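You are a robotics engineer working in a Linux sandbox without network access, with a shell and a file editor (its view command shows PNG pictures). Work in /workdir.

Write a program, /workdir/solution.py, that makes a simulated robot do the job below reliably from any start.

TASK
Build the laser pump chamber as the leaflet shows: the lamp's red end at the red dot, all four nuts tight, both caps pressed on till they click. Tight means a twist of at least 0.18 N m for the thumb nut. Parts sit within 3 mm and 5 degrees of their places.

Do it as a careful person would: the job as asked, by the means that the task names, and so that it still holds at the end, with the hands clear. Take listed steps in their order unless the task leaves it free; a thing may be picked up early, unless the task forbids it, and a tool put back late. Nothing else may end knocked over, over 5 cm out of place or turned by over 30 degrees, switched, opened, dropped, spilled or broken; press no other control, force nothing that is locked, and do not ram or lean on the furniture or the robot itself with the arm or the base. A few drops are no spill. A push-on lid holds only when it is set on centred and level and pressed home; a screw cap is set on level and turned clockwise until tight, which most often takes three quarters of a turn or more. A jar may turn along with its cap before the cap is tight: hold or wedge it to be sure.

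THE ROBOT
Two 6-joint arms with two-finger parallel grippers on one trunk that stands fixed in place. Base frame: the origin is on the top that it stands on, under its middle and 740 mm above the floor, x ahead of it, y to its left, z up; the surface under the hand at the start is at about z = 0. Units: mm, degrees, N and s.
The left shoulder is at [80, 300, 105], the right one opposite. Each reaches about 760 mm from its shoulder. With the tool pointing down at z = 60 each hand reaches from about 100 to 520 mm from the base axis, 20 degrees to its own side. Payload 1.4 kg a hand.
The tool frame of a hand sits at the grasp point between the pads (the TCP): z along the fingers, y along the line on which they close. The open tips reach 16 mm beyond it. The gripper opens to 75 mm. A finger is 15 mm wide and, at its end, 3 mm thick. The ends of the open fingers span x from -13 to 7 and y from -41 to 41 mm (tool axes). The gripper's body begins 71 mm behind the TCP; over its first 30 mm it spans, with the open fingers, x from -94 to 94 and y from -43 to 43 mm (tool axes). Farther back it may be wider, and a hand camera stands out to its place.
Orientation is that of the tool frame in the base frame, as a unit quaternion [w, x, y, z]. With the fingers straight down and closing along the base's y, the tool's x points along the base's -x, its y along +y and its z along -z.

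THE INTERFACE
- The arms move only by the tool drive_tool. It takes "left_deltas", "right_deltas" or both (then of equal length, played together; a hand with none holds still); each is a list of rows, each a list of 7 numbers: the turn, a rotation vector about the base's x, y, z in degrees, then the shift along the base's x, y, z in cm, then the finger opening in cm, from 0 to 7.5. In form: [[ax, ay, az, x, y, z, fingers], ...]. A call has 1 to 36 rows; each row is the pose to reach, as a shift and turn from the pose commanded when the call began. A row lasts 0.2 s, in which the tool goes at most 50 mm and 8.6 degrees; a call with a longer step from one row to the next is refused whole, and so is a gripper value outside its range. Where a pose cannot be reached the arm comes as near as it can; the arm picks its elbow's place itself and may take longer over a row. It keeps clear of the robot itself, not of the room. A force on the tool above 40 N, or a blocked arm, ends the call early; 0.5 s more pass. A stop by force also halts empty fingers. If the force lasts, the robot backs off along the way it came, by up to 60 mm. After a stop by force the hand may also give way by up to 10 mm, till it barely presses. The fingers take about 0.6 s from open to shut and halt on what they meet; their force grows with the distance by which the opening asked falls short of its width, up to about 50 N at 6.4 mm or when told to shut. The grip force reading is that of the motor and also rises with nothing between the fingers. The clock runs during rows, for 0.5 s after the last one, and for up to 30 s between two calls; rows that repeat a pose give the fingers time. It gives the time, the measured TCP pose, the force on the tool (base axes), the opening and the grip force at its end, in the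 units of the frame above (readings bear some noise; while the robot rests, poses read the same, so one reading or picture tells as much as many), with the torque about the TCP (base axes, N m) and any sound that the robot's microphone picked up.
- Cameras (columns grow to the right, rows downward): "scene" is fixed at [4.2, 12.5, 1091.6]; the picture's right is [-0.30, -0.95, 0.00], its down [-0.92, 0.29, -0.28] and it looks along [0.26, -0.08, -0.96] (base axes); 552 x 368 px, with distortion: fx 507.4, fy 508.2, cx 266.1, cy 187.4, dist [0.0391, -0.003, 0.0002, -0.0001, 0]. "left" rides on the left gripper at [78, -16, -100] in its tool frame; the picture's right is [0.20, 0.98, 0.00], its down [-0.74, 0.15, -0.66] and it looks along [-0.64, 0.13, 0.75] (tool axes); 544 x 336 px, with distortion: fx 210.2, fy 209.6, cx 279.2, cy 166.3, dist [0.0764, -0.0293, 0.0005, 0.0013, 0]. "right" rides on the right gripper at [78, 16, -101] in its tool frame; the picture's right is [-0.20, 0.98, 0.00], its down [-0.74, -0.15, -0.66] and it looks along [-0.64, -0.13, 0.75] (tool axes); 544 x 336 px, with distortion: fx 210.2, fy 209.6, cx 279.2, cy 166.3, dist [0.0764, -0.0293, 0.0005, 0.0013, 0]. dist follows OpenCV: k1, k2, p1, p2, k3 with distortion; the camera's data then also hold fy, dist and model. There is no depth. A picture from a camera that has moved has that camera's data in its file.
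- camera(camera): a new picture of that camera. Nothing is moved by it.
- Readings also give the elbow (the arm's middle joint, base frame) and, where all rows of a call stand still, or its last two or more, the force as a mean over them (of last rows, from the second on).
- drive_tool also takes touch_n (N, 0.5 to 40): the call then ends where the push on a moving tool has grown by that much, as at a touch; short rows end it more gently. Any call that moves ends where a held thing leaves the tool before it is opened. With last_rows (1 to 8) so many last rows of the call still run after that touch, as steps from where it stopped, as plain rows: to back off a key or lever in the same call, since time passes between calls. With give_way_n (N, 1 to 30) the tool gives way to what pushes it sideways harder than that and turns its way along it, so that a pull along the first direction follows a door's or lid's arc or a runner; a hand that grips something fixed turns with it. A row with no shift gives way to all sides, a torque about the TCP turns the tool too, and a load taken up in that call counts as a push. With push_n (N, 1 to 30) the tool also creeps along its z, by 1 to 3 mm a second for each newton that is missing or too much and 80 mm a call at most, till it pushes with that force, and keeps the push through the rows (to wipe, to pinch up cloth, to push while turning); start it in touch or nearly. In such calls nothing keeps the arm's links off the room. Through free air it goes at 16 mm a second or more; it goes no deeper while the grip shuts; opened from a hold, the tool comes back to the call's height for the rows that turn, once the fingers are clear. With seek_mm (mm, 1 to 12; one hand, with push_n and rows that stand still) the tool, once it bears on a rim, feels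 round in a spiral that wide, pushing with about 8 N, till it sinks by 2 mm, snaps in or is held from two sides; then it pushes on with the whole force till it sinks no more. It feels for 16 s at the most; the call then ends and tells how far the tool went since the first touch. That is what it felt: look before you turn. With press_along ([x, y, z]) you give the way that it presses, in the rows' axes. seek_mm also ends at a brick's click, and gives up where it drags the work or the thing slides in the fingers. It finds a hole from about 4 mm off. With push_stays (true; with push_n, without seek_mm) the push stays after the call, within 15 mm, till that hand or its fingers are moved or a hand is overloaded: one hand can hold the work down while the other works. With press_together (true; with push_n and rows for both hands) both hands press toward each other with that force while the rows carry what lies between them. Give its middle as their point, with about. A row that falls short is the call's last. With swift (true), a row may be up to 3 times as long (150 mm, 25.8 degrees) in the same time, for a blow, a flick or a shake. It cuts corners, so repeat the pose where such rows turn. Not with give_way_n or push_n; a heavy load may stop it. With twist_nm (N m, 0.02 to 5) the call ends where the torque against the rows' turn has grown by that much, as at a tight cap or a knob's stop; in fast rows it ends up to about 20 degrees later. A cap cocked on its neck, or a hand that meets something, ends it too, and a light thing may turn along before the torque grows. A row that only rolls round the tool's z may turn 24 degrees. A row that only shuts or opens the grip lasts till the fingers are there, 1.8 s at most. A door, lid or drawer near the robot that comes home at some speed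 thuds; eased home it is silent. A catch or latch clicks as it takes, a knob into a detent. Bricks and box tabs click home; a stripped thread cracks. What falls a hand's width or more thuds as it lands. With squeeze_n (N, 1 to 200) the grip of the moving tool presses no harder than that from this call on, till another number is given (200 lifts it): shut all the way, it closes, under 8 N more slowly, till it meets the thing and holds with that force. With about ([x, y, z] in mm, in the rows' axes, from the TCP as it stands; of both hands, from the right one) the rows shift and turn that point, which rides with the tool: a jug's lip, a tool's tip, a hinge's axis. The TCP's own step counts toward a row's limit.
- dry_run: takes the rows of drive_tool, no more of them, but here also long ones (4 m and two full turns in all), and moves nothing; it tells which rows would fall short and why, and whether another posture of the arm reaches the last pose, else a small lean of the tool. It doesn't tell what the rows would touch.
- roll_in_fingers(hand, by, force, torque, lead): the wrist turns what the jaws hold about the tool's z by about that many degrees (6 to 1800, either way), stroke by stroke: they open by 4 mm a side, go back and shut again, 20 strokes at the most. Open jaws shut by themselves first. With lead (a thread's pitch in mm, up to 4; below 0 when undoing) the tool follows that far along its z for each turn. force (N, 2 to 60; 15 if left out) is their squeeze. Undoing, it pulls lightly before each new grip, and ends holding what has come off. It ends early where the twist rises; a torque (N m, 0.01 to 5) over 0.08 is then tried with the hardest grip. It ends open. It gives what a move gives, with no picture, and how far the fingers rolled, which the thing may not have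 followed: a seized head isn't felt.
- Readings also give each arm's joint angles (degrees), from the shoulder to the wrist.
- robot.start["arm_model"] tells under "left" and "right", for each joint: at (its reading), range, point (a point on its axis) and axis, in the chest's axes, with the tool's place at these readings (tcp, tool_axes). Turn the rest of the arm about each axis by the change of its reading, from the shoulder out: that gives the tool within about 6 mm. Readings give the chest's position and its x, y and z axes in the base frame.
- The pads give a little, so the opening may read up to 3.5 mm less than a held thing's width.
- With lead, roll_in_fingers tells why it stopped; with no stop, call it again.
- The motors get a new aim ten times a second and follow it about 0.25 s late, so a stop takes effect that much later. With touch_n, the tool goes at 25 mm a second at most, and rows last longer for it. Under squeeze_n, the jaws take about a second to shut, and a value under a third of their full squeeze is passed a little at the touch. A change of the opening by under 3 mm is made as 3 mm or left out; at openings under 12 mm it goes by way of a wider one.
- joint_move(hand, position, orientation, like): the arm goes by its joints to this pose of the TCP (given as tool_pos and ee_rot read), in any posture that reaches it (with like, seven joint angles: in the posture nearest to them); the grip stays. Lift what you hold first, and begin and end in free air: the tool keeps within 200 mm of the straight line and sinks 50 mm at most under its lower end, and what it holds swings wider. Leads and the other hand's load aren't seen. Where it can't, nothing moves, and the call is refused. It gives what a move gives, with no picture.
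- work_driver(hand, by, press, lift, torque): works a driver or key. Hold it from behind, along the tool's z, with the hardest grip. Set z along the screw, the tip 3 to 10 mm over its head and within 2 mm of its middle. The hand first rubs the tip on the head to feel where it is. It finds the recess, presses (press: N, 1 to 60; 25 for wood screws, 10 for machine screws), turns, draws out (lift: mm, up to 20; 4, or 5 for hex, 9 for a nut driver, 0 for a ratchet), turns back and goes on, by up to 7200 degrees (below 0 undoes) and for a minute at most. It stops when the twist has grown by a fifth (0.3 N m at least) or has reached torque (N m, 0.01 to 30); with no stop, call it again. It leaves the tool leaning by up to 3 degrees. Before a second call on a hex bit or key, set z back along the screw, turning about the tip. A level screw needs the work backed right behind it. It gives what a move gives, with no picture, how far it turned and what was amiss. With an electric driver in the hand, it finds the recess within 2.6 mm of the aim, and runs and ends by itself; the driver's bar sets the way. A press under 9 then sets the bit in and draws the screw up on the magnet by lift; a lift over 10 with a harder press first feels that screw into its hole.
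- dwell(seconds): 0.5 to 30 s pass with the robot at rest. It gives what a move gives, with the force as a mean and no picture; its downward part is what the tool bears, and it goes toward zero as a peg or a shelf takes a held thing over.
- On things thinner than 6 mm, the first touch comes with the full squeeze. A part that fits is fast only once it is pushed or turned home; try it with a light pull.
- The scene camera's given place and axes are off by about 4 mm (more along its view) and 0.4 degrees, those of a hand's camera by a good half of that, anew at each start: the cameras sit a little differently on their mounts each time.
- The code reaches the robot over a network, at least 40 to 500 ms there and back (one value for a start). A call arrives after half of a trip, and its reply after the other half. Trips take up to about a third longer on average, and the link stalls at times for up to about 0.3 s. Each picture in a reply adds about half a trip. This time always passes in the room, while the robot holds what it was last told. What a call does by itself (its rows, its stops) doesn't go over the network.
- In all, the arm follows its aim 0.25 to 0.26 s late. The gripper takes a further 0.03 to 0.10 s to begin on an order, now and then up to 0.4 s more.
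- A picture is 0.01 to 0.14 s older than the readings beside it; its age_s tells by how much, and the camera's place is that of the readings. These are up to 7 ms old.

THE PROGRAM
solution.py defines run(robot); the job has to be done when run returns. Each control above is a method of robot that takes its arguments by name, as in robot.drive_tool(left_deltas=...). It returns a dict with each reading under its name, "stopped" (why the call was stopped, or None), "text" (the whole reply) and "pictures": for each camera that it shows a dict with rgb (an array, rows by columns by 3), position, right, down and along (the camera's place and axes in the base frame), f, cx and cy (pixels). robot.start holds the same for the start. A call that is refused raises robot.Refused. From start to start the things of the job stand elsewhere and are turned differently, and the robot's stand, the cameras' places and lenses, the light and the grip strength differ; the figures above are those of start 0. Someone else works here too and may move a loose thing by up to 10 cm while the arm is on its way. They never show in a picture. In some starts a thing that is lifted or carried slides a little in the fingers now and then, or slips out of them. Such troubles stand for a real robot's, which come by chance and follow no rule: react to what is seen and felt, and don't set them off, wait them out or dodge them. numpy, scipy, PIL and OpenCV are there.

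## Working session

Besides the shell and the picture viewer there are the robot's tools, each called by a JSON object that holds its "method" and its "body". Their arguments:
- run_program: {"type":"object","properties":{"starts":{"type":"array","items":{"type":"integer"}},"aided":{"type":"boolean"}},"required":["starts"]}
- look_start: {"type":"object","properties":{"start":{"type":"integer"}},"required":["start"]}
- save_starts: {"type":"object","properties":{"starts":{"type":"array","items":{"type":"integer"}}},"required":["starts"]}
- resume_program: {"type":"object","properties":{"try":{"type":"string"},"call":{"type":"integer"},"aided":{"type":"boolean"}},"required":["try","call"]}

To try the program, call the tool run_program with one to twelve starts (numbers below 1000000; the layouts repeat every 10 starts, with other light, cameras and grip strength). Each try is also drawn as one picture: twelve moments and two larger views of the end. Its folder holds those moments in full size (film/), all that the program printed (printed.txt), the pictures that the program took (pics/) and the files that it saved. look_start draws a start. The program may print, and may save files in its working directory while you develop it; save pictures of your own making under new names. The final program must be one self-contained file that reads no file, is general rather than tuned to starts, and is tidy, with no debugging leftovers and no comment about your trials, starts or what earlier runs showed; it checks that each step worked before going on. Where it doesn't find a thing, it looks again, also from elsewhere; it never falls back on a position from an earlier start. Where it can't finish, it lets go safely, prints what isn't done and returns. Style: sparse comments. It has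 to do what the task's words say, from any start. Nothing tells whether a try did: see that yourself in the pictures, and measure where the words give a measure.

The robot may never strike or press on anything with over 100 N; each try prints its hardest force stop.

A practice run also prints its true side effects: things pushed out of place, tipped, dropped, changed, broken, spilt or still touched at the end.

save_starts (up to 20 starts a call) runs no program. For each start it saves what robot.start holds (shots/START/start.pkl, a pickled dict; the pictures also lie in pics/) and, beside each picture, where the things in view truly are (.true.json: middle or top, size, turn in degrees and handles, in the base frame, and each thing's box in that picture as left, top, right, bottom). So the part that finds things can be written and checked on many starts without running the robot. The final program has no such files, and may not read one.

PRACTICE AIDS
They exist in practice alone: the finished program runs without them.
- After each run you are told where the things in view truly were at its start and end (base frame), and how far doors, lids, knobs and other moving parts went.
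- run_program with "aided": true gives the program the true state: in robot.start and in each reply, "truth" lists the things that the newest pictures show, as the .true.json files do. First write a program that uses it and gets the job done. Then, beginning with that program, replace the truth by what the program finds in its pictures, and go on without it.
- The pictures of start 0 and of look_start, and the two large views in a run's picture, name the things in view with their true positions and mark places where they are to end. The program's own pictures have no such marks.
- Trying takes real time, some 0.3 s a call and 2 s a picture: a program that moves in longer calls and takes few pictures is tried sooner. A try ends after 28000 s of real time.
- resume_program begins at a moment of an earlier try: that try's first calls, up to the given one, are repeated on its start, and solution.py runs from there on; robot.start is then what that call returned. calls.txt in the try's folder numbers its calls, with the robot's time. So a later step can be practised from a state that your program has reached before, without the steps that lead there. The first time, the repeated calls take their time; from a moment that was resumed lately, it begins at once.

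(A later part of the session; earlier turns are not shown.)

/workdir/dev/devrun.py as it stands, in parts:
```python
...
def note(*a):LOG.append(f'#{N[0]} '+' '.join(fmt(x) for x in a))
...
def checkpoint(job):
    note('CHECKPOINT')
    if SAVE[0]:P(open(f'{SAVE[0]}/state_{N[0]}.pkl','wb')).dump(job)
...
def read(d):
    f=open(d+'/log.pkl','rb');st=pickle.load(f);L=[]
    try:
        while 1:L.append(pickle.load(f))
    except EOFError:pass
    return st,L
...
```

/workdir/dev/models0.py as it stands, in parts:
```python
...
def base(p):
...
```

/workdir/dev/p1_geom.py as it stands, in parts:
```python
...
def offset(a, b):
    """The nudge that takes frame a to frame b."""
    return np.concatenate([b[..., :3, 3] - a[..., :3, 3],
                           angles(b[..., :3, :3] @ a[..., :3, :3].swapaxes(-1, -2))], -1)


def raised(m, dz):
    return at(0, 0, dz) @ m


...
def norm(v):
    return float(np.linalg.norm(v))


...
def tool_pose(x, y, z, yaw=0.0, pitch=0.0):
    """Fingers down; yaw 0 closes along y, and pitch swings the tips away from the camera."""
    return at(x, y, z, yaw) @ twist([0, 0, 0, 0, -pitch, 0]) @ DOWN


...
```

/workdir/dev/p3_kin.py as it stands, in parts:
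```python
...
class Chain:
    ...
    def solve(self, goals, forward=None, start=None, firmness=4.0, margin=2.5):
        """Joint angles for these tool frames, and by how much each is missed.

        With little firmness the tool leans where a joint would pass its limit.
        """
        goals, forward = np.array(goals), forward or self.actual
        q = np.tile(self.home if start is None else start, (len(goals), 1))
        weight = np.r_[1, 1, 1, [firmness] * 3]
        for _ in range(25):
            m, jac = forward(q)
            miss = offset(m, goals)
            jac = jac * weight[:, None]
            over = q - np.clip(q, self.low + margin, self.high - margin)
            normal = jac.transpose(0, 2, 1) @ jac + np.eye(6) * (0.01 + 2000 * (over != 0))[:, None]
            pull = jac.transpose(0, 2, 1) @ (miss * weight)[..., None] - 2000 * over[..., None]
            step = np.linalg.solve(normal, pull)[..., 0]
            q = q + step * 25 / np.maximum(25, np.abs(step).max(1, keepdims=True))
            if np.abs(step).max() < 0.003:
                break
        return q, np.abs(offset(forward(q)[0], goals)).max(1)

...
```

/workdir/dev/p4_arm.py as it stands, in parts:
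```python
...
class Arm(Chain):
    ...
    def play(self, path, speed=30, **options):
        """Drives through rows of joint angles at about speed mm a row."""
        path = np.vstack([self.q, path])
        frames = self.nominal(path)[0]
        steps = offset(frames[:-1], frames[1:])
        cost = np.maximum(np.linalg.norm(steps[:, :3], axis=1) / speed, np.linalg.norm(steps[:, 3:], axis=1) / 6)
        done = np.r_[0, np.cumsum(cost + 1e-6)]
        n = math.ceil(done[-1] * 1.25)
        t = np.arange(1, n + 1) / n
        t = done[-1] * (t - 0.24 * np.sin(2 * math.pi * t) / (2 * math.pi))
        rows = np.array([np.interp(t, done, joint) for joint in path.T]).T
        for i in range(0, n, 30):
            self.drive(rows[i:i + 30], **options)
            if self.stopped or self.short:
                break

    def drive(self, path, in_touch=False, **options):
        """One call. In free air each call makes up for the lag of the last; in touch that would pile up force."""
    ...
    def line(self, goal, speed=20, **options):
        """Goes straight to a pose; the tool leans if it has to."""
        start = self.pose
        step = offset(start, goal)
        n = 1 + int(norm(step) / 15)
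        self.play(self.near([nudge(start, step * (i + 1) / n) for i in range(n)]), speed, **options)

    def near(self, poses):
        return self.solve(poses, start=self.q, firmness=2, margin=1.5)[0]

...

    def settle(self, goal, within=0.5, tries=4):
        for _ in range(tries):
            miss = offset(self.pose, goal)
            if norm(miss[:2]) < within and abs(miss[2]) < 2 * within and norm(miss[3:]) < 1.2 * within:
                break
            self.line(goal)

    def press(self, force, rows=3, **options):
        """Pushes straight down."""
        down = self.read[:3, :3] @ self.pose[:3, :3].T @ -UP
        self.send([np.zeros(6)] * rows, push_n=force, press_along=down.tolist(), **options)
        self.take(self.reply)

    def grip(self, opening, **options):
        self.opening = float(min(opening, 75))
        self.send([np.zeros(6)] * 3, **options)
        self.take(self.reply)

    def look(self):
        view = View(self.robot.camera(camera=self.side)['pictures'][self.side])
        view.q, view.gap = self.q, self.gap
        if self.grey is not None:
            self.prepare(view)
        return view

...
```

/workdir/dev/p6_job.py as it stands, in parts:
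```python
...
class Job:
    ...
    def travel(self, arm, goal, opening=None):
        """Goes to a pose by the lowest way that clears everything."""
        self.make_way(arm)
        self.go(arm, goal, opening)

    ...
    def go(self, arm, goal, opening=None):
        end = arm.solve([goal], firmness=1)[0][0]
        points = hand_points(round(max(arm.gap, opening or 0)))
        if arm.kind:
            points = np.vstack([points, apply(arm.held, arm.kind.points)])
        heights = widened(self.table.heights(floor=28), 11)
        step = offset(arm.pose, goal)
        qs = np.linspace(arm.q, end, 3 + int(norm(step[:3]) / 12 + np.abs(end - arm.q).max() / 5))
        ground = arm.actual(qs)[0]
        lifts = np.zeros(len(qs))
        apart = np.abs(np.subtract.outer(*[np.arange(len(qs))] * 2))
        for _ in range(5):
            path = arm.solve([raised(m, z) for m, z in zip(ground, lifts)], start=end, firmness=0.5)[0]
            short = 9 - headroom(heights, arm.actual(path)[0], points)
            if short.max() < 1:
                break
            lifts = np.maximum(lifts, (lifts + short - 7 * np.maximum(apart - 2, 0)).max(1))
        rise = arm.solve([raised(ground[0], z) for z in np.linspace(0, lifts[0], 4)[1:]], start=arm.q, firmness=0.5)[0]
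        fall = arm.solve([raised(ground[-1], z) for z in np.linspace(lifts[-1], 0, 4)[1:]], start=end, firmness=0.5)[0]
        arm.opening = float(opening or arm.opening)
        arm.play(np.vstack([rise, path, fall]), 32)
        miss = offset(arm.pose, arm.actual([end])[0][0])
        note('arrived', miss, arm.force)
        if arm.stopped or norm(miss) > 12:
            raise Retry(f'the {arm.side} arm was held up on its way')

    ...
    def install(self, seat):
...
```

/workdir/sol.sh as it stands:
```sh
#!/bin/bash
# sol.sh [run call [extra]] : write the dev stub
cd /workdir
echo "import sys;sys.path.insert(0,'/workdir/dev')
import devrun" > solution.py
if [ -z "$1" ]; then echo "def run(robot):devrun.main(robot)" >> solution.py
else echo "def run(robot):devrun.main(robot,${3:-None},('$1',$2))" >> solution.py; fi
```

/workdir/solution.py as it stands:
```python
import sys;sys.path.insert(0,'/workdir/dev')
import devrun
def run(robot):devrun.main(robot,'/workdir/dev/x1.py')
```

View /workdir/start0/pics/000_scene.png

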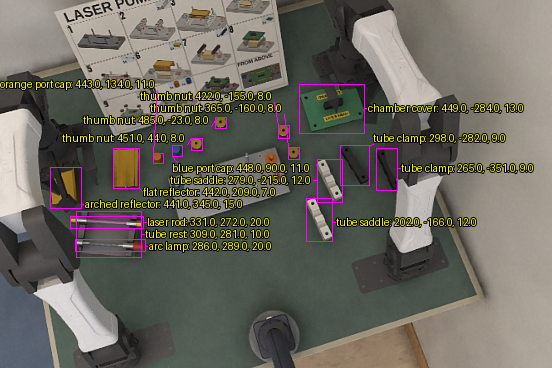

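```bash
cd /workdir && ls runs; cat dev/x1.py dev/x2.py dev/d1.py; cat runs/011*/notes.txt | tail -60; ls runs/011*/
```

```text
002_start3
003_start0
004_start18
005_start0
005_start1
005_start17
005_start18
005_start19
005_start2
005_start3
005_start4
005_start5
005_start6
006_start18
007_start18
008_start18
009_start0
009_start18
009_start3
010_start0
010_start18
011_start18
012_start0
013_start0
013_start18
013_start2
014_start0
014_start18
015_start0
def run(robot):
    rng=np.random.default_rng(1)
    arm=Arm(robot,'right')
    arm.line(station(arm,332,54,105,0,3),35)
    c=arm.pose
    A=np.array([.55,1.2,1.2,.9,.7,.6])
    pats={'none':[0],'one':[1,-.75,.55,-.4,.25,-.1,0],'two':np.repeat([1,-.75,.55,-.4,.25,-.1,0],2),'short':[1,1,-.6,-.6,.3,.3,0],'big':1.6*np.array([1,-.8,.65,-.52,.4,-.3,.2,-.1,0]),'side':[1.3,1.3,.6,0]}
    for name,p in pats.items():
        E=[]
        for i in range(22):
            s=rng.choice([0.7,1.5,3,6])
            d=np.r_[rng.normal(size=3)*s,rng.normal(size=3)*s*0.3]+0.3*offset(arm.pose,c)
            g=nudge(arm.pose,d);q=arm.near([g])[0]
            arm.drive(q+np.outer(p,A));E.append(offset(arm.pose,g))
        print(name,np.sqrt(np.mean(np.square(E[1:]),0)))
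_lower=Job.lower
def patch(job):
    for a in job.arms:a.aim=a.read;a.short=False
def lower(self,arm,goal,catches):
    rng=np.random.default_rng(N0+len(catches));res=[]
    for i in range(7):
        d=np.r_[rng.normal(size=2)*1.0,0,0,0,rng.normal()*.3]*(i<6)
        g=nudge(goal,d);note('TRIAL',d)
        arm.settle(raised(g,catches[0]+3.5),.7,2);n=len(LOG)
        ok=_lower(self,arm,g,catches);res.append((int(ok),sum(' rub ' in l for l in LOG[n:])))
        if i<6:
            arm.line(raised(arm.pose,0),in_touch=True)
            arm.line(raised(goal,catches[0]+12),10)
    print(arm.kind.name,res)
    v=arm.look();self.check_hold(arm,v)
Job.lower=lower
import devrun;LOG=devrun.LOG;N0=1
def work(self):
    for seat in self.table.seats[:9]:
        if seat.found is None:checkpoint(self);self.install(seat)
Job.work=work
import sys;sys.path.insert(0,'/workdir/dev')
import devrun,numpy as np
st,L=devrun.read(sys.argv[1])
a,b=int(sys.argv[2]),int(sys.argv[3])
np.set_printoptions(suppress=True,linewidth=220,precision=1)
import os
n0=int(open(sys.argv[1]+'/from.txt').read().split('_')[-1][:-4]) if os.path.exists(sys.argv[1]+'/from.txt') else 0
for i,(n,k,r) in enumerate(L,n0+1):
    if a<=i<=b:
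        if isinstance(r,str): print(i,n,'REFUSED',r);continue
        if n=='dry_run':print(i,'dry',r['text'][:150]);continue
        if n=='camera':print(i,'camera',k);continue
        side='left' if 'left_deltas' in k or k.get('hand')=='left' else 'right'
        rows=k.get(side+'_deltas')
        print(i,n,side,len(rows) if rows else '',np.array(rows[-1]) if rows else '',{x:y for x,y in k.items() if 'deltas' not in x},'t',r['clock'],'pos',np.array(r[side+'_tool_pos']),'F',np.array(r[side+'_contact_force']),'M',r[side+'_moment'],'gap',r[side+'_finger_gap'],'q',np.array(r[side+'_joint angles']) if len(sys.argv)>4 else '',(r['stopped'] or '')[:110],{x:y for x,y in r.items() if not x.startswith(('left','right','chest')) and x not in ('stopped','text','clock','truth','pictures')} or '')
        if len(sys.argv)>4 and sys.argv[4]=='t':print('    ',r['text'][:int(sys.argv[5]) if len(sys.argv)>5 else 300].replace('\n',' | '))
#660 plan cover 3.18 right ((5 0) (0 0 11)) -0.63 -0.99
#661 arrived [-1.0 -1.3 -0.8 0.1 0.4 -0.1] [-1.6 0.0 -0.3]
#662 refit cover 0.82 0.94 0.77 [-0.6 0.2 -2.0 -0.2 0.1 -0.0]
#664 down [-0.1 -0.3 -2.5 -0.1 -0.1 -0.0] None [-0.6 0.7 1.1]
#665 refit cover 0.76 0.80 0.71 [0.7 0.3 0.8 -0.0 -0.2 -0.0]
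#667 settled [-0.3 0.3 1.7 -0.1 -0.0 0.0] None [1.2 -0.4 1.3]
#668 gripped 43.60 46.50 None [-0.6 -0.8 -0.7]
#670 hold cover 0.84 [0.4 0.0 0.4 0.1 0.1 -0.1] (0.79 0.74) 43.60
#671 arrived [-2.9 0.3 0.4 0.9 0.2 0.1] [-1.6 0.8 -3.4]
#672 hold cover 0.82 [-0.0 -0.0 -0.0 0.0 -0.1 0.0] (0.79 0.74) 43.60
#672 base 0.92 [0.5 0.3 0.8 0.1 -0.1 0.0]
#672 hover [-2.5 0.5 -26.1 1.1 0.2 0.1]
#673 hover [-0.3 0.3 -21.3 0.2 0.2 0.1]
#673 TRIAL [2.0 -2.6 0.0 0.0 0.0 0.1]
#676 down 17.20 [0.0 1.0 -17.1 -0.5 0.4 0.1] [2.8 1.6 -0.6] False
#677 rub 17.20 [1.7 1.8 -16.8 -0.5 0.4 0.2] [-1.9 -1.8 -1.7] False
#678 rub 17.20 [1.1 3.0 -16.9 -0.7 0.7 0.1] [-2.0 -1.0 -1.5] False
#679 rub 17.20 [0.1 1.9 -17.0 -0.6 0.3 -0.1] [1.6 1.5 -0.1] False
#680 rub 17.20 [-1.4 0.4 -17.1 -0.8 0.5 -0.0] [2.3 2.3 0.9] False
#681 rub 17.20 [-1.0 0.2 -17.1 -0.9 0.5 0.1] [3.1 2.4 1.5] False
#683 TRIAL [-0.6 -0.5 0.0 0.0 0.0 -0.1]
#686 down 17.20 [1.0 -1.3 -11.6 0.1 -0.1 0.0] [1.3 0.9 -2.4] False
#687 down 4.60 [0.4 -1.4 -4.5 0.0 0.1 0.0] [4.9 3.4 6.3] False
#688 rub 4.60 [1.0 -1.3 -3.9 -0.3 0.4 -0.1] [-1.9 -0.8 0.1] False
#689 rub 4.60 [0.4 -0.1 1.0 -0.2 0.3 0.2] [0.6 -0.7 0.1] False
#690 home [-0.8 -0.8 1.6 -0.1 0.1 0.2] [0.6 -0.2 -0.5]
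#692 TRIAL [-2.0 -0.2 0.0 0.0 0.0 -0.3]
#695 rub 17.20 [1.6 -0.7 -16.5 -0.3 0.4 -0.1] [-1.3 -2.1 -3.0] False
#696 rub 17.20 [-0.8 0.5 -10.5 0.0 0.6 0.1] [-1.2 0.3 -4.2] False
#697 down 4.60 [-0.9 -0.2 -4.0 0.0 0.6 -0.0] [1.6 1.4 1.5] False
#698 rub 4.60 [-1.6 0.0 0.8 -0.1 0.2 0.0] [1.4 1.1 -2.4] False
#699 home [-0.3 0.0 0.8 -0.2 0.3 -0.1] [0.9 1.5 -1.6]
#701 TRIAL [3.3 0.2 0.0 0.0 0.0 -0.1]
#703 down 17.20 [-0.1 -1.4 -17.0 0.1 0.0 -0.1] [2.9 2.3 1.9] False
#704 rub 17.20 [0.1 -0.4 -16.0 -0.2 0.2 -0.2] [-1.4 -0.9 -1.4] False
#705 rub 17.20 [-0.4 0.8 -16.0 -0.2 0.1 -0.0] [-0.5 -1.5 -2.2] False
#706 rub 17.20 [0.9 0.4 -9.7 0.3 -1.2 0.1] [0.4 0.7 -2.7] False
#707 down 4.60 [1.5 0.5 -1.0 0.0 -0.8 0.0] [1.1 1.4 -0.4] False
#708 home [1.5 0.2 -0.7 0.1 -0.5 0.0] [0.7 1.4 0.1]
#710 TRIAL [-0.3 -0.7 0.0 0.0 0.0 -0.3]
#713 down 17.20 [0.9 -0.4 -12.9 -0.1 0.3 0.1] [4.9 5.1 -0.5] False
#714 down 4.60 [1.3 -0.6 -4.9 -0.4 0.6 -0.0] [2.4 2.8 1.6] False
#715 rub 4.60 [0.8 -0.3 -0.7 -0.3 0.6 -0.1] [-1.6 -1.5 -4.1] False
#716 home [0.2 0.2 0.3 -0.3 0.5 0.0] [0.9 1.1 -2.5]
#718 TRIAL [-0.4 0.5 0.0 0.0 0.0 -0.1]
#721 down 17.20 [-0.8 -0.1 -12.9 0.1 -0.1 -0.0] [-0.3 -0.6 -0.9] False
#722 down 4.60 [-1.5 -0.1 -4.8 -0.1 0.1 0.1] [1.7 1.2 -0.1] False
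#723 rub 4.60 [0.3 -0.6 0.0 -0.1 0.2 0.0] [-1.9 -0.6 -4.0] False
#724 home [-0.3 -0.5 1.1 0.0 0.1 0.0] [0.1 0.2 0.3]
#726 TRIAL [0.0 -0.0 0.0 0.0 0.0 0.0]
#729 rub 17.20 [0.5 -0.4 -14.0 -0.1 0.1 -0.1] [-3.1 -2.5 -4.8] False
#730 down 4.60 [0.6 -0.7 -0.4 0.0 -0.0 -0.2] [0.9 0.3 -2.7] False
#731 home [-0.2 0.2 1.2 0.0 0.1 -0.2] [1.4 0.3 -0.6]
#731 PRINT cover [(0, 5), (1, 2), (1, 3), (1, 3), (1, 1), (1, 1), (1, 1)]
#732 hold cover 0.79 [0.0 -0.1 0.0 0.1 0.0 -0.1] (0.79 0.71) 43.60
#733 open [-0.7 -0.4 0.1 -0.2 0.3 -0.3] None [1.2 1.3 0.5]
#736 base 0.89 [-0.0 -0.2 -0.1 0.1 0.1 0.1]
#736 refit cover 0.84 0.91 0.73 [0.4 -0.4 -0.3 -0.2 -0.3 0.3]
#736 placed cover 0.84 [0.4 -0.4 -0.3 -0.2 -0.3 0.3]
#736 cpu 13.19
calls.txt
film
film.png
from.txt
log.pkl
notes.txt
pics
printed.txt
solution.py
state_124.pkl
state_208.pkl
state_271.pkl
state_333.pkl
state_38.pkl
state_390.pkl
state_474.pkl
state_560.pkl
state_660.pkl
```

```bash
cd /workdir && python3 - <<'E'
import re
def sub(f,a,b):
    s=open(f).read();assert a in s,(f,a);open(f,'w').write(s.replace(a,b))
sub('dev/p3_kin.py',"q = np.tile(self.home if start is None else start, (len(goals), 1))","q = np.zeros((len(goals), 6)) + (self.home if start is None else start)")
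sub('dev/p6_job.py',"start=end, firmness=0.5)[0]\n            short","start=qs, firmness=0.5)[0]\n            short")
sub('dev/p4_arm.py',"""        cost = np.maximum(np.linalg.norm(steps[:, :3], axis=1) / speed, np.linalg.norm(steps[:, 3:], axis=1) / 6)
""","""        cost = np.max([np.linalg.norm(steps[:, :3], axis=1) / speed, np.linalg.norm(steps[:, 3:], axis=1) / 6,
                       np.abs(np.diff(path, axis=0)).max(1) / 9], 0)
""")
sub('dev/p4_arm.py',"""    def settle(self, goal, within=0.5, tries=4):
        for _ in range(tries):
            miss = offset(self.pose, goal)
            if norm(miss[:2]) < within and abs(miss[2]) < 2 * within and norm(miss[3:]) < 1.2 * within:
                break
            self.line(goal)
""","""    def settle(self, goal, within=0.5, tries=4):
        for _ in range(tries):
            miss = offset(self.pose, goal)
            if norm(miss[:2]) < within and abs(miss[2]) < 2 * within and norm(miss[3:]) < 1.2 * within:
                break
            self.line(goal)

    def centre(self, goal):
        \"\"\"Comes to rest at a nearby pose in dying swings, which leaves no joint held off by its friction.\"\"\"
        swings = np.outer(np.repeat([1, -0.75, 0.55, -0.4, 0.25, -0.1, 0], 2), [0.55, 1.2, 1.2, 0.9, 0.7, 0.6])
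        self.drive(self.near([goal]) + swings)
""")
E
cat > dev/x4.py <<'E'
def patch(job):
    for a in job.arms:
        if not hasattr(a,'aim'):a.aim=a.read;a.short=False
def work(self):
    for seat in self.table.seats[:10]:
        if seat.found is None:checkpoint(self);self.install(seat)
    checkpoint(self)
Job.work=work
E
./sol.sh 011 660 "'/workdir/dev/x4.py'"
```

```text
(no output)
```

{"method": "resume_program", "body": {"try": "011_start18", "call": 660, "aided": true}}

```text
start 18: the program ran to its end; ended at 2752 s after 240 calls; force stops 0; side effects: none; picture: runs/016_start18/film.png
truly, at the start (base frame, mm): tube saddle middle [206.0, -105.0, 12.0], turned -109.0 degrees; tube clamp middle [349.0, -267.0, 9.0], turned -113.0 degrees; tube saddle middle [235.0, -182.0, 12.0], turned -101.0 degrees; tube clamp middle [335.0, -345.0, 9.0], turned -122.0 degrees; flat reflector middle [449.0, 198.0, 7.0], turned 28.0 degrees; arched reflector middle [461.0, 327.0, 15.0], turned 5.0 degrees; laser rod middle [339.0, 270.0, 20.0], turned -104.0 degrees; arc lamp middle [292.0, 281.0, 20.0], turned -104.0 degrees; chamber cover middle [471.0, -267.0, 13.0], turned -90.0 degrees; thumb nut middle [496.0, 6.0, 8.0], turned -105.0 degrees; thumb nut middle [437.0, -11.0, 8.0], turned -92.0 degrees; thumb nut middle [468.0, -58.0, 8.0], turned -82.0 degrees; thumb nut middle [353.0, -170.0, 8.0], turned -58.0 degrees; blue port cap middle [434.0, 41.0, 11.0], turned -105.0 degrees; orange port cap middle [442.0, 112.0, 11.0], turned -99.0 degrees; tube rest middle [316.0, 275.0, 10.0], turned -104.0 degrees
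truly, at the end (base frame, mm): tube saddle middle [333.0, 55.0, 32.0], turned -90.0 degrees; tube saddle middle [332.0, -54.0, 32.0], turned -90.0 degrees; flat reflector middle [333.0, 0.0, 27.0], turned -90.0 degrees; arched reflector middle [333.0, 0.0, 46.0], turned -90.0 degrees; laser rod middle [346.0, -1.0, 44.0], turned 90.0 degrees; arc lamp middle [320.0, 1.0, 44.0], turned -90.0 degrees; chamber cover middle [333.0, -1.0, 75.0], turned -90.0 degrees; thumb nut middle [496.0, 6.0, 8.0], turned -105.0 degrees; thumb nut middle [437.0, -11.0, 8.0], turned -92.0 degrees; thumb nut middle [468.0, -58.0, 8.0], turned -82.0 degrees; thumb nut middle [369.0, -54.0, 77.0], turned -31.0 degrees; blue port cap middle [434.0, 41.0, 11.0], turned -105.0 degrees; orange port cap middle [442.0, 112.0, 11.0], turned -99.0 degrees; tube rest middle [316.0, 274.0, 10.0], turned -107.0 degrees; push knob middle [333.0, 550.0, 9.0], turned -90.0 degrees; push knob middle [283.0, 550.0, 9.0], turned -90.0 degrees
```

```bash
cd /workdir && cat runs/016*/notes.txt | cut -c1-260 | tail -90
```

```text
#660 CHECKPOINT
#661 plan cover 3.18 right 4.90 [-1.4 0.0 27.4] -0.63 -0.99
#662 arrived [-0.8 -1.4 -0.7 0.2 0.4 0.3] [-2.6 -0.1 -0.5]
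#663 refit cover 0.81 0.95 0.77 [-0.8 0.3 -2.4 -0.1 0.1 -0.0]
#665 down [0.1 0.2 -2.5 -0.1 -0.4 -0.0] None [0.8 -0.3 0.4]
#666 refit cover 0.77 0.79 0.71 [0.9 -0.0 1.3 -0.1 -0.2 -0.0]
#668 settled [0.3 0.5 1.8 -0.1 -0.1 0.3] None [0.5 -0.8 0.0]
#669 gripped 43.60 46.40 None [1.8 -0.1 -0.6]
#671 hold cover 0.83 [0.3 0.1 0.2 0.0 -0.1 -0.2] (0.78 0.74) 43.60
#672 arrived [-3.3 -0.4 -3.0 1.0 0.6 -0.2] [2.0 1.4 -1.9]
#673 hold cover 0.81 [-0.0 -0.0 -0.0 0.0 -0.1 0.0] (0.78 0.74) 43.60
#673 base 0.91 [0.3 0.4 1.0 0.1 -0.0 0.1]
#675 hover [0.6 -0.3 -21.5 0.1 0.1 0.2]
#676 down 17.20 [-0.2 -0.1 -12.3 0.2 0.1 0.2] [3.4 3.2 -2.4] False
#677 down 4.60 [-0.3 0.6 -3.9 -0.3 0.4 0.2] [-0.2 1.3 -2.6] False
#678 rub 4.60 [0.9 0.8 -0.3 -0.6 0.6 0.1] [-2.3 -1.0 -3.7] False
#679 down 0.00 [0.6 0.7 -0.0 -0.6 0.5 0.2] [0.7 0.2 -1.3] False
#680 home [0.8 0.6 0.5 -0.4 0.3 -0.0] [1.3 0.9 -1.4]
#682 open [0.4 1.2 -0.8 -0.6 0.6 0.1] None [0.6 0.4 -1.2]
#685 base 0.89 [0.1 -0.1 -0.1 0.0 0.1 0.0]
#685 refit cover 0.85 0.94 0.74 [-0.0 -0.8 -0.3 -0.1 -0.1 0.0]
#685 placed cover 0.85 [-0.0 -0.8 -0.3 -0.1 -0.1 0.0]
#685 CHECKPOINT
#686 plan thumb nut 3.21 right 5.02 [-1.2 -0.7 19.4] 30.00 74.01
#687 arrived [-1.2 -1.9 0.9 0.2 -0.2 0.1] [1.5 1.6 0.7]
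#688 base 0.76 [1.1 -0.6 -1.0 -0.0 -0.2 0.0]
#688 refit thumb nut 0.73 1.00 0.95 [-0.3 -0.6 -0.4 0.0 -0.1 0.0]
#690 down [0.5 1.1 -2.4 -0.2 0.4 0.1] None [-0.9 -0.8 -0.2]
#691 refit thumb nut 0.67 1.00 0.95 [-1.1 0.9 -0.2 -0.0 -0.0 -0.0]
#692 settled [0.6 -0.3 1.4 0.1 -0.2 -0.0] None [-2.3 -0.8 -0.1]
#693 gripped 24.80 43.00 None [0.1 1.3 0.9]
#695 hold thumb nut 0.70 [-0.7 -0.2 0.0 -0.1 0.9 0.0] (0.71 0.98) 24.80
#696 arrived [-1.4 0.8 -3.8 -0.1 0.3 0.2] [-1.8 -1.6 -1.2]
#697 hold thumb nut 0.80 [-0.0 -0.1 0.2 -0.0 1.1 0.0] (0.71 0.97) 24.80
#697 base 0.92 [0.4 0.3 0.5 0.2 -0.0 -0.1]
#700 hover [0.7 0.1 -12.4 0.1 0.0 -0.2]
#701 down 9.20 [-0.4 1.5 -6.8 -0.1 0.3 0.1] [0.0 0.0 0.9] False
#702 rub 9.20 [-0.7 -0.1 -3.4 -0.9 0.6 0.2] [-2.3 -1.4 0.0] False
#703 down 4.50 [-1.0 0.2 -3.7 -0.9 0.7 0.3] [0.7 -0.4 0.3] False
#704 home [-0.2 -0.7 -3.7 -0.6 0.3 0.0] [0.2 0.9 -0.3]
#705 range 15 31
#707 stroke [-1.3 -3.6 -3.6 0.8 0.3 149.6] [1.5 1.7 0.4] [-0.06, -0.02, 0.04] 24.80 None
#714 stroke [-0.4 -4.5 -2.1 0.7 0.7 148.9] [0.2 0.4 -0.1] [-0.02, -0.14, 0.06] 25.20 None
#720 stroke [-0.3 -4.7 -2.1 -0.0 0.8 149.2] [1.9 0.2 -0.3] [-0.01, -0.08, 0.04] 25.60 None
#726 stroke [0.2 -5.2 -0.6 -0.3 0.3 149.2] [1.1 1.2 -0.1] [0.0, -0.02, 0.08] 25.60 None
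#732 stroke [-0.4 -4.9 -1.1 -0.1 0.6 149.4] [1.5 0.4 -1.0] [0.01, -0.06, 0.04] 25.20 None
#739 stroke [-0.5 -5.3 -1.2 0.3 0.7 149.0] [1.5 1.7 1.6] [-0.04, -0.01, 0.04] 25.20 None
#745 stroke [-0.7 -5.0 -0.5 -0.5 0.0 149.6] [2.4 1.3 -0.6] [-0.05, 0.08, -0.01] 24.80 None
#751 stroke [-0.0 -5.3 -0.5 -0.2 0.2 149.4] [1.5 0.5 -0.5] [-0.01, -0.05, 0.03] 24.80 None
#757 stroke [-0.0 -5.4 -2.3 0.2 0.2 149.0] [-0.9 -0.1 -1.9] [0.12, -0.05, 0.04] 24.80 None
#764 stroke [-0.4 -5.7 -1.6 -0.1 0.3 149.4] [1.4 1.5 -0.4] [-0.02, 0.05, 0.02] 24.80 None
#770 stroke [-0.0 -6.1 -1.6 -0.3 0.2 149.6] [-1.7 -0.2 -0.3] [-0.05, -0.02, 0.07] 24.80 None
#776 stroke [-0.4 -5.3 -2.1 0.1 0.7 149.1] [1.8 1.3 0.1] [-0.11, 0.19, 0.1] 24.80 None
#782 stroke [-0.5 -5.6 -1.0 -0.2 0.3 149.2] [2.7 1.0 0.8] [-0.03, 0.09, 0.03] 24.80 None
#789 stroke [0.3 -5.7 -3.1 -0.0 0.6 148.9] [1.2 0.2 -0.6] [0.01, -0.01, 0.06] 24.80 None
#795 stroke [-1.7 -2.6 -2.0 0.1 0.8 148.7] [5.3 2.9 0.5] [-0.11, 0.11, 0.15] 25.20 None
#801 stroke [-0.2 -3.6 -0.7 -0.4 0.4 148.3] [2.2 -0.4 -0.1] [0.0, -0.12, 0.15] 24.80 None
#807 stroke [-0.4 -4.0 -2.6 -0.0 0.7 148.5] [1.7 0.8 0.9] [0.03, 0.02, 0.12] 25.20 None
#814 stroke [-0.4 -3.5 -1.7 -0.1 1.0 148.5] [1.6 0.0 1.2] [-0.03, 0.07, 0.15] 24.80 None
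#820 stroke [-0.3 -4.7 -2.2 -0.2 0.8 148.5] [3.3 1.5 -0.6] [0.02, 0.05, 0.21] 25.20 None
#826 stroke [-0.7 -3.1 -0.9 -0.1 1.2 148.8] [1.1 -0.6 -0.7] [-0.02, 0.06, 0.12] 24.80 None
#832 stroke [-1.0 -2.1 -2.5 0.2 1.3 148.9] [-3.4 -2.7 -2.6] [0.01, -0.07, 0.21] 24.80 None
#839 stroke [-0.5 -3.0 -1.7 0.0 0.9 148.9] [1.4 -0.4 0.8] [-0.02, -0.07, 0.13] 24.80 None
#845 stroke [-1.0 -2.7 -2.7 0.1 1.2 148.5] [0.7 -0.5 0.0] [0.01, -0.16, 0.14] 24.80 None
#851 stroke [-0.5 -3.1 -1.7 -0.1 1.0 148.7] [3.3 1.0 1.1] [0.03, -0.07, 0.12] 24.80 None
#857 stroke [-0.5 -2.9 -1.8 0.1 1.0 148.6] [-2.5 -1.7 -0.6] [0.05, -0.03, 0.17] 24.80 None
#864 stroke [-0.4 -3.3 -3.0 0.1 1.2 148.5] [0.1 -1.3 -0.7] [0.04, -0.06, 0.07] 24.80 None
#870 stroke [-0.3 -3.3 -0.8 -0.7 0.8 149.2] [1.7 0.6 0.5] [-0.05, 0.09, 0.06] 24.80 None
#876 stroke [-0.6 -3.6 -2.5 0.2 1.3 148.7] [2.6 0.8 1.3] [0.06, -0.05, 0.05] 24.80 None
#882 stroke [-0.6 -3.4 -2.6 -0.1 1.1 149.0] [3.7 1.7 1.4] [0.02, -0.04, 0.12] 24.80 None
#889 stroke [-0.4 -3.9 -2.9 -0.0 1.4 149.0] [2.4 -0.2 0.0] [0.05, -0.11, 0.09] 24.80 None
#897 open [-0.4 -2.9 -2.1 0.2 1.1 148.9] None [-0.8 -0.9 -0.9]
#900 refit thumb nut 0.73 1.00 0.83 [-0.6 1.2 -0.7 -0.5 0.2 -0.0]
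#900 placed far right thumb nut 0.73 [-0.6 1.2 -0.7 -0.5 0.2 -0.0]
#900 CHECKPOINT
#900 cpu 5.00
```

```bash
cd /workdir && cat > dev/tr.py <<'E'
import sys,os,glob;sys.path.insert(0,'/workdir/dev')
import devrun
# tr.py run name from to : truth of things in replies
d=glob.glob('runs/'+sys.argv[1]+'*')[0];st,L=devrun.read(d)
n0=int(open(d+'/from.txt').read().split('_')[-1][:-4]) if os.path.exists(d+'/from.txt') else 0
for i,(n,k,r) in enumerate(L,n0+1):
    if int(sys.argv[3])<=i<=int(sys.argv[4]) and n=='camera':
        T=[t for t in r.get('truth',[]) if sys.argv[2] in t['name']]
        if len(sys.argv)>5:print(i,T)
        else:print(i,[(t['centre'],t['yaw'],t['tilt'],t['foot_top_z']) for t in T if t['centre'][2]>float(os.environ.get('Z',-9))])
E
Z=40 python3 dev/tr.py 016 nut 690 900; python3 dev/tr.py 016 nut 900 900 all | cut -c1-1500; python3 dev/d1.py runs/016_start18 783 803 t 700 | cut -c1-420
```

```text
691 []
695 []
697 [([370.0, -56.0, 101.0], -14.0, 1, [94.0, 109.0])]
705 [([369.0, -54.0, 83.0], -15.0, 0, [76.0, 91.0])]
708 [([369.0, -54.0, 83.0], -164.0, 0, [75.0, 91.0])]
733 [([369.0, -54.0, 81.0], -37.0, 0, [74.0, 89.0])]
758 [([369.0, -54.0, 80.0], 91.0, 0, [72.0, 87.0])]
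783 [([369.0, -54.0, 78.0], -148.0, 0, [71.0, 86.0])]
808 [([369.0, -54.0, 77.0], -23.0, 0, [70.0, 85.0])]
833 [([369.0, -54.0, 77.0], -26.0, 0, [70.0, 85.0])]
858 [([369.0, -54.0, 77.0], -28.0, 0, [70.0, 85.0])]
883 [([369.0, -54.0, 77.0], -30.0, 0, [70.0, 85.0])]
900 [([369.0, -54.0, 77.0], -31.0, 0, [70.0, 85.0])]
900 [{'name': 'thumb nut', 'centre': [496.0, 6.0, 8.0], 'size': [26.0, 26.0, 15.0], 'yaw': -105.0, 'tilt': 0, 'foot_top_z': [0.0, 15.0]}, {'name': 'thumb nut', 'centre': [437.0, -11.0, 8.0], 'size': [26.0, 26.0, 15.0], 'yaw': -92.0, 'tilt': 0, 'foot_top_z': [0.0, 15.0]}, {'name': 'thumb nut', 'centre': [468.0, -58.0, 8.0], 'size': [26.0, 26.0, 15.0], 'yaw': -82.0, 'tilt': 0, 'foot_top_z': [0.0, 15.0]}, {'name': 'thumb nut', 'centre': [369.0, -54.0, 77.0], 'size': [26.0, 26.0, 15.0], 'yaw': -31.0, 'tilt': 0, 'foot_top_z': [70.0, 85.0]}]
783 camera {'camera': 'right'}
784 drive_tool right 3 [0.  0.  0.  0.  0.  0.  3.5] {} t 2305.4 pos [366.4 -50.4  92.7] F [-1.  -0.2 -0.5] M [0.0, 0.0, 0.0] gap 34.9 q [ 34.7  25.9   0.   79.4  76.7  93.5 110.2]  
     clock: 2305.4 | left_tool_pos: [321.8, 338.2, 126.2] | left_ee_rot: [-0.003, 0.004, 1.0, -0.018] | left_contact_force: [0.7, 0.0, 0.3] | left_mean force: [0.01, 0.21, 0.01] | left_moment: [0.02, 0.01, -0.03] | left_finger_gap: 74.9 | left_grip_force: 0.0 | left_joint angles: [-8.1, 8.3, 0.0, 95.5, 76.8, 88.0, -8.6] | left_elbow: [117.9, 308.2, 365.9] | right_tool_pos: [366.4, -50.4, 92.7] | right_ee_rot: [0.024,
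785 drive_tool right 31 [  2.9  -6.4 142.3  -0.1  -0.5  -0.1   3.5] {} t 2312.6 pos [366.5 -55.8  91.3] F [1.6 1.3 0.8] M [-0.03, -0.04, -0.05] gap 34.9 q [ 39.1  30.2   0.   73.1  70.5  84.5 -26.7]  
     clock: 2312.6 | left_tool_pos: [321.8, 338.2, 126.2] | left_ee_rot: [-0.003, 0.004, 1.0, -0.018] | left_contact_force: [0.1, 1.2, -0.1] | left_moment: [-0.02, 0.02, 0.0] | left_finger_gap: 74.9 | left_grip_force: 0.0 | left_joint angles: [-8.1, 8.3, 0.0, 95.5, 76.8, 88.0, -8.6] | left_elbow: [117.9, 308.2, 365.9] | right_tool_pos: [366.5, -55.8, 91.3] | right_ee_rot: [0.049, -0.543, 0.836, 0.054] | right_contact
786 drive_tool right 3 [ 0.6 -0.7  8.1 -0.1  0.   0.   3.5] {} t 2314.2 pos [365.7 -55.9  92.5] F [ 1.  -0.5  1.2] M [0.0, -0.02, -0.01] gap 34.9 q [ 39.5  28.9   0.   74.6  70.   83.7 -34.4]  
     clock: 2314.2 | left_tool_pos: [321.8, 338.2, 126.2] | left_ee_rot: [-0.003, 0.004, 1.0, -0.018] | left_contact_force: [0.6, 0.3, 0.3] | left_moment: [0.01, 0.01, 0.02] | left_finger_gap: 74.9 | left_grip_force: 0.1 | left_joint angles: [-8.1, 8.3, 0.0, 95.5, 76.8, 88.0, -8.6] | left_elbow: [117.9, 308.2, 365.9] | right_tool_pos: [365.7, -55.9, 92.5] | right_ee_rot: [0.054, -0.601, 0.795, 0.057] | right_contact_
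787 drive_tool right 3 [0. 0. 0. 0. 0. 0. 0.] {'squeeze_n': 15} t 2316.6 pos [365.7 -55.8  92.9] F [-0.8 -0.8  0. ] M [0.0, -0.04, -0.03] gap 24.8 q [ 39.5  28.8   0.   74.8  69.9  83.7 -34.7]  
     clock: 2316.6 | left_tool_pos: [321.8, 338.2, 126.2] | left_ee_rot: [-0.003, 0.004, 1.0, -0.018] | left_contact_force: [0.7, -0.2, 0.3] | left_mean force: [-0.02, -0.11, 0.1] | left_moment: [0.02, 0.01, 0.01] | left_finger_gap: 74.9 | left_grip_force: 0.1 | left_joint angles: [-8.1, 8.3, 0.0, 95.5, 76.8, 88.0, -8.6] | left_elbow: [117.9, 308.2, 365.9] | right_tool_pos: [365.7, -55.8, 92.9] | right_ee_rot: [0.055
788 drive_tool right 31 [  -2.5    6.9 -143.1    0.2    0.6    0.2    0. ] {'twist_nm': 0.25} t 2323.8 pos [366.9 -50.   94.1] F [2.6 2.4 0.1] M [-0.08, 0.14, 0.1] gap 24.8 q [ 34.7  26.4   0.   78.3  76.4  94.3 102.8]  
     clock: 2323.8 | left_tool_pos: [321.8, 338.2, 126.2] | left_ee_rot: [-0.003, 0.004, 1.0, -0.018] | left_contact_force: [-0.5, -0.3, 0.2] | left_moment: [0.02, 0.0, 0.03] | left_finger_gap: 74.9 | left_grip_force: 0.1 | left_joint angles: [-8.1, 8.3, 0.0, 95.5, 76.8, 88.0, -8.6] | left_elbow: [117.9, 308.2, 365.9] | right_tool_pos: [366.9, -50.0, 94.1] | right_ee_rot: [0.032, 0.56, 0.828, -0.023] | right_contact_
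789 drive_tool right 3 [-0.1  0.4 -7.2  0.  -0.  -0.   0. ] {'twist_nm': 0.25} t 2325.3 pos [366.7 -49.5  93.9] F [ 1.2  0.2 -0.6] M [0.01, -0.01, 0.06] gap 24.8 q [ 34.9  26.2   0.   78.7  77.1  94.  110. ]  
     clock: 2325.3 | left_tool_pos: [321.8, 338.2, 126.2] | left_ee_rot: [-0.003, 0.004, 1.0, -0.018] | left_contact_force: [-0.8, -0.2, 0.6] | left_moment: [-0.01, 0.03, 0.02] | left_finger_gap: 74.9 | left_grip_force: 0.0 | left_joint angles: [-8.1, 8.3, 0.0, 95.5, 76.8, 88.0, -8.6] | left_elbow: [117.9, 308.2, 365.9] | right_tool_pos: [366.7, -49.5, 93.9] | right_ee_rot: [0.028, 0.608, 0.793, -0.027] | right_conta
790 drive_tool right 3 [0.  0.  0.  0.  0.  0.  3.5] {} t 2327.2 pos [366.7 -49.5  94.3] F [0.7 0.6 0.8] M [0.0, 0.0, 0.03] gap 34.9 q [ 34.9  26.    0.   78.8  77.1  94.  110.2]  
     clock: 2327.2 | left_tool_pos: [321.8, 338.2, 126.2] | left_ee_rot: [-0.003, 0.004, 1.0, -0.018] | left_contact_force: [-0.5, -0.3, -0.1] | left_mean force: [0.28, -0.1, -0.19] | left_moment: [0.04, -0.02, -0.01] | left_finger_gap: 74.9 | left_grip_force: 0.1 | left_joint angles: [-8.1, 8.3, 0.0, 95.5, 76.8, 88.0, -8.6] | left_elbow: [117.9, 308.2, 365.9] | right_tool_pos: [366.7, -49.5, 94.3] | right_ee_rot: [0
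791 drive_tool right 31 [  2.6  -5.9 142.1  -0.1  -0.6  -0.3   3.5] {} t 2334.4 pos [364.6 -55.7  92.6] F [4.7 2.9 1.4] M [-0.01, 0.04, -0.04] gap 34.9 q [ 39.4  29.8   0.   73.4  70.6  84.9 -26.3]  
     clock: 2334.4 | left_tool_pos: [321.8, 338.1, 126.2] | left_ee_rot: [-0.003, 0.004, 1.0, -0.018] | left_contact_force: [1.0, 0.1, 0.7] | left_moment: [0.01, 0.0, -0.01] | left_finger_gap: 74.9 | left_grip_force: 0.0 | left_joint angles: [-8.1, 8.3, 0.0, 95.5, 76.8, 88.0, -8.6] | left_elbow: [117.9, 308.2, 365.9] | right_tool_pos: [364.6, -55.7, 92.6] | right_ee_rot: [0.049, -0.543, 0.836, 0.051] | right_contact_
792 drive_tool right 3 [ 0.9 -0.5  8.1  0.1  0.  -0.1  3.5] {} t 2335.9 pos [366.  -55.9  91. ] F [1.8 0.5 0.9] M [-0.01, -0.01, 0.01] gap 34.9 q [ 39.4  29.2   0.   74.6  69.9  83.4 -34.3]  
     clock: 2335.9 | left_tool_pos: [321.8, 338.2, 126.2] | left_ee_rot: [-0.003, 0.004, 1.0, -0.018] | left_contact_force: [-0.4, 0.1, 0.1] | left_moment: [-0.02, -0.02, 0.02] | left_finger_gap: 74.9 | left_grip_force: 0.1 | left_joint angles: [-8.1, 8.3, 0.0, 95.5, 76.8, 88.0, -8.6] | left_elbow: [117.9, 308.2, 365.9] | right_tool_pos: [366.0, -55.9, 91.0] | right_ee_rot: [0.052, -0.6, 0.796, 0.06] | right_contact_
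793 drive_tool right 3 [0. 0. 0. 0. 0. 0. 0.] {'squeeze_n': 15} t 2338.1 pos [366.1 -56.2  91.1] F [-0.2 -1.1  0.4] M [0.01, -0.05, 0.01] gap 24.8 q [ 39.3  29.1   0.   74.7  69.9  83.4 -34.7]  
     clock: 2338.1 | left_tool_pos: [321.8, 338.2, 126.2] | left_ee_rot: [-0.003, 0.004, 1.0, -0.018] | left_contact_force: [0.8, -0.8, -0.8] | left_mean force: [0.24, 0.01, -0.02] | left_moment: [-0.01, -0.02, 0.0] | left_finger_gap: 74.9 | left_grip_force: 0.1 | left_joint angles: [-8.1, 8.3, 0.0, 95.5, 76.8, 88.0, -8.6] | left_elbow: [117.9, 308.2, 365.9] | right_tool_pos: [366.1, -56.2, 91.1] | right_ee_rot: [0.0
794 drive_tool right 31 [  -2.5    6.9 -143.1    0.2    0.6    0.2    0. ] {'twist_nm': 0.25} t 2347.3 pos [367.6 -52.5  92.3] F [ 0.3 -1.4 -1. ] M [-0.01, -0.07, 0.11] gap 24.8 q [ 34.6  26.5   0.   78.5  76.2  94.6 102.1]  
     clock: 2347.3 | left_tool_pos: [321.8, 338.2, 126.2] | left_ee_rot: [-0.003, 0.004, 1.0, -0.018] | left_contact_force: [-0.8, 0.2, 0.5] | left_moment: [0.02, 0.02, -0.01] | left_finger_gap: 74.9 | left_grip_force: 0.1 | left_joint angles: [-8.1, 8.3, 0.0, 95.5, 76.8, 88.0, -8.6] | left_elbow: [117.9, 308.2, 365.9] | right_tool_pos: [367.6, -52.5, 92.3] | right_ee_rot: [0.034, 0.554, 0.831, -0.025] | right_contac
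795 drive_tool right 3 [-0.1  0.4 -7.2  0.  -0.  -0.   0. ] {'twist_nm': 0.25} t 2348.9 pos [368.7 -52.6  92.8] F [5.3 2.9 0.5] M [-0.11, 0.11, 0.15] gap 25.2 q [ 34.5  26.1   0.   79.1  76.8  94.1 109.4]  
     clock: 2348.9 | left_tool_pos: [321.8, 338.2, 126.2] | left_ee_rot: [-0.003, 0.004, 1.0, -0.018] | left_contact_force: [-0.1, 0.5, 0.3] | left_moment: [-0.02, 0.01, 0.0] | left_finger_gap: 74.9 | left_grip_force: 0.0 | left_joint angles: [-8.1, 8.3, 0.0, 95.5, 76.8, 88.0, -8.6] | left_elbow: [117.9, 308.2, 365.9] | right_tool_pos: [368.7, -52.6, 92.8] | right_ee_rot: [0.029, 0.607, 0.794, -0.028] | right_contact
796 drive_tool right 3 [0.  0.  0.  0.  0.  0.  3.5] {} t 2350.8 pos [368.1 -51.9  92.3] F [0.7 0.2 0. ] M [-0.03, 0.02, 0.05] gap 35.3 q [ 34.6  26.1   0.   79.2  76.8  94.1 110.1]  
     clock: 2350.8 | left_tool_pos: [321.8, 338.2, 126.2] | left_ee_rot: [-0.003, 0.004, 1.0, -0.018] | left_contact_force: [0.0, 0.2, -0.3] | left_mean force: [0.01, 0.03, -0.01] | left_moment: [-0.02, 0.0, -0.03] | left_finger_gap: 74.9 | left_grip_force: 0.1 | left_joint angles: [-8.1, 8.3, 0.0, 95.5, 76.8, 88.0, -8.6] | left_elbow: [117.9, 308.2, 365.9] | right_tool_pos: [368.1, -51.9, 92.3] | right_ee_rot: [0.02
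797 drive_tool right 31 [  2.7  -5.6 142.4  -0.3  -0.4  -0.1   3.5] {} t 2357.9 pos [367.2 -53.1  94.2] F [ 0.5  0.4 -0.2] M [0.02, 0.01, -0.03] gap 35.3 q [ 39.4  30.7   0.   71.7  71.4  84.7 -26.6]  
     clock: 2357.9 | left_tool_pos: [321.8, 338.2, 126.2] | left_ee_rot: [-0.003, 0.004, 1.0, -0.018] | left_contact_force: [0.0, -0.2, 0.2] | left_moment: [0.0, -0.02, 0.02] | left_finger_gap: 74.9 | left_grip_force: 0.0 | left_joint angles: [-8.1, 8.3, 0.0, 95.5, 76.8, 88.0, -8.6] | left_elbow: [117.9, 308.2, 365.9] | right_tool_pos: [367.2, -53.1, 94.2] | right_ee_rot: [0.049, -0.545, 0.835, 0.053] | right_contact
798 drive_tool right 3 [ 0.7 -0.7  7.9 -0.2 -0.3 -0.3  3.5] {} t 2359.5 pos [364.9 -56.7  90.4] F [0.7 0.3 0.7] M [-0.02, 0.03, 0.0] gap 35.3 q [ 39.6  29.3   0.   74.6  70.2  83.9 -33.9]  
     clock: 2359.5 | left_tool_pos: [321.8, 338.2, 126.2] | left_ee_rot: [-0.003, 0.004, 1.0, -0.018] | left_contact_force: [0.4, 0.1, -0.2] | left_moment: [0.02, -0.01, 0.02] | left_finger_gap: 74.9 | left_grip_force: 0.0 | left_joint angles: [-8.1, 8.3, 0.0, 95.5, 76.8, 88.0, -8.6] | left_elbow: [117.9, 308.2, 365.9] | right_tool_pos: [364.9, -56.7, 90.4] | right_ee_rot: [0.05, -0.599, 0.797, 0.056] | right_contact
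799 drive_tool right 3 [0. 0. 0. 0. 0. 0. 0.] {'squeeze_n': 15} t 2361.8 pos [365.8 -56.5  90.7] F [ 1.2  1.1 -0.9] M [-0.07, 0.01, 0.0] gap 25.6 q [ 39.6  28.9   0.   75.1  69.6  83.9 -34.4]  
     clock: 2361.8 | left_tool_pos: [321.8, 338.2, 126.2] | left_ee_rot: [-0.003, 0.004, 1.0, -0.018] | left_contact_force: [0.3, 0.5, -0.6] | left_mean force: [-0.01, -0.04, 0.16] | left_moment: [0.0, 0.0, -0.02] | left_finger_gap: 74.9 | left_grip_force: 0.0 | left_joint angles: [-8.1, 8.3, 0.0, 95.5, 76.8, 88.0, -8.6] | left_elbow: [117.9, 308.2, 365.9] | right_tool_pos: [365.8, -56.5, 90.7] | right_ee_rot: [0.054
800 drive_tool right 31 [  -2.5    6.9 -143.1    0.2    0.6    0.2    0. ] {'twist_nm': 0.25} t 2371.8 pos [367.7 -51.8  92.2] F [0.5 0.  0.6] M [-0.06, -0.04, 0.13] gap 24.8 q [ 34.6  25.8   0.   79.7  75.1  94.5 102.2]  
     clock: 2371.8 | left_tool_pos: [321.8, 338.2, 126.2] | left_ee_rot: [-0.003, 0.004, 1.0, -0.018] | left_contact_force: [-0.5, -0.5, -0.3] | left_moment: [-0.03, -0.02, 0.0] | left_finger_gap: 74.9 | left_grip_force: 0.1 | left_joint angles: [-8.1, 8.3, 0.0, 95.5, 76.8, 88.0, -8.6] | left_elbow: [117.9, 308.2, 365.9] | right_tool_pos: [367.7, -51.8, 92.2] | right_ee_rot: [0.035, 0.556, 0.83, -0.019] | right_conta
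801 drive_tool right 3 [-0.1  0.4 -7.2  0.  -0.  -0.   0. ] {'twist_nm': 0.25} t 2373.8 pos [367.4 -51.5  92.2] F [ 2.2 -0.4 -0.1] M [0.0, -0.12, 0.15] gap 24.8 q [ 34.6  25.4   0.   80.2  75.8  94.  109.1]  
     clock: 2373.8 | left_tool_pos: [321.8, 338.2, 126.2] | left_ee_rot: [-0.003, 0.004, 1.0, -0.018] | left_contact_force: [0.0, 0.6, -0.6] | left_moment: [0.0, -0.01, 0.01] | left_finger_gap: 74.9 | left_grip_force: 0.3 | left_joint angles: [-8.1, 8.3, 0.0, 95.5, 76.8, 88.0, -8.6] | left_elbow: [117.9, 308.2, 365.9] | right_tool_pos: [367.4, -51.5, 92.2] | right_ee_rot: [0.029, 0.604, 0.796, -0.022] | right_contact
802 drive_tool right 3 [0.  0.  0.  0.  0.  0.  3.5] {} t 2375.4 pos [366.9 -51.6  92.4] F [ 0.5 -0.7 -0.3] M [-0.01, -0.03, 0.03] gap 34.9 q [ 34.7  25.4   0.   80.2  76.1  94.  110.5]  
     clock: 2375.4 | left_tool_pos: [321.8, 338.2, 126.2] | left_ee_rot: [-0.003, 0.004, 1.0, -0.018] | left_contact_force: [-0.1, -1.1, -1.0] | left_mean force: [-0.11, -0.09, 0.08] | left_moment: [0.01, 0.02, 0.02] | left_finger_gap: 74.9 | left_grip_force: 0.1 | left_joint angles: [-8.1, 8.3, 0.0, 95.5, 76.8, 88.0, -8.6] | left_elbow: [117.9, 308.2, 365.9] | right_tool_pos: [366.9, -51.6, 92.4] | right_ee_rot: [0.
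803 drive_tool right 31 [  2.2  -5.9 142.6  -0.2  -0.4  -0.1   3.5] {} t 2382.6 pos [364.7 -55.2  90.9] F [1.5 1.3 0.9] M [-0.02, -0.04, -0.03] gap 34.9 q [ 39.4  30.    0.   73.4  70.4  84.8 -26.4]  
     clock: 2382.6 | left_tool_pos: [321.8, 338.2, 126.2] | left_ee_rot: [-0.003, 0.004, 1.0, -0.018] | left_contact_force: [-0.4, -0.3, 0.2] | left_moment: [-0.04, 0.04, 0.01] | left_finger_gap: 74.9 | left_grip_force: 0.0 | left_joint angles: [-8.1, 8.3, 0.0, 95.5, 76.8, 88.0, -8.6] | left_elbow: [117.9, 308.2, 365.9] | right_tool_pos: [364.7, -55.2, 90.9] | right_ee_rot: [0.048, -0.544, 0.836, 0.051] | right_conta
```

```bash
cd /workdir
cat > dev/x4.py <<'E'
def work(self):
    table=self.table;arm=self.arms[0];seat=table.seats[9]
    nut=table.base@seat.local
    grasp=at(0,0,3)@tool_pose(0,0,.5,0,5)@at(0,0,-16)
    T=lambda a:nut@at(0,0,2,a)@grasp
    self.travel(arm,raised(T(74),25),40)
    arm.line(T(74))
    for sq,tw in ((30,.2),(30,.25),(200,.25),(200,.3),(200,.4),(200,None)):
        arm.grip(36);arm.line(T(74));arm.grip(0,squeeze_n=sq)
        note('grip',sq,tw,arm.reply['right_grip_force'],arm.reply['right_moment'])
        if tw:
            arm.drive(arm.near([T(74-2*i) for i in range(1,30)]),twist_nm=tw)
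            note('  turned',offset(arm.pose,T(74)),arm.reply['right_moment'],arm.force,arm.stopped,[l for l in arm.text.split('\n') if 'sound' in l])
        else:
            for i in range(1,10):
                arm.drive(arm.near([T(74-3*i)]*2),in_touch=True)
                note('  turned',3*i,offset(arm.pose,T(74)),arm.reply['right_moment'],arm.force,arm.stopped,[l for l in arm.text.split('\n') if 'sound' in l])
        arm.look()
    arm.grip(40);arm.line(raised(arm.pose,25))
    for seat in self.table.seats[13:]:
        if seat.found is None:checkpoint(self);self.install(seat)
    checkpoint(self)
Job.work=work
E
./sol.sh 016 900 "'/workdir/dev/x4.py'"
```

```text
(no output)
```

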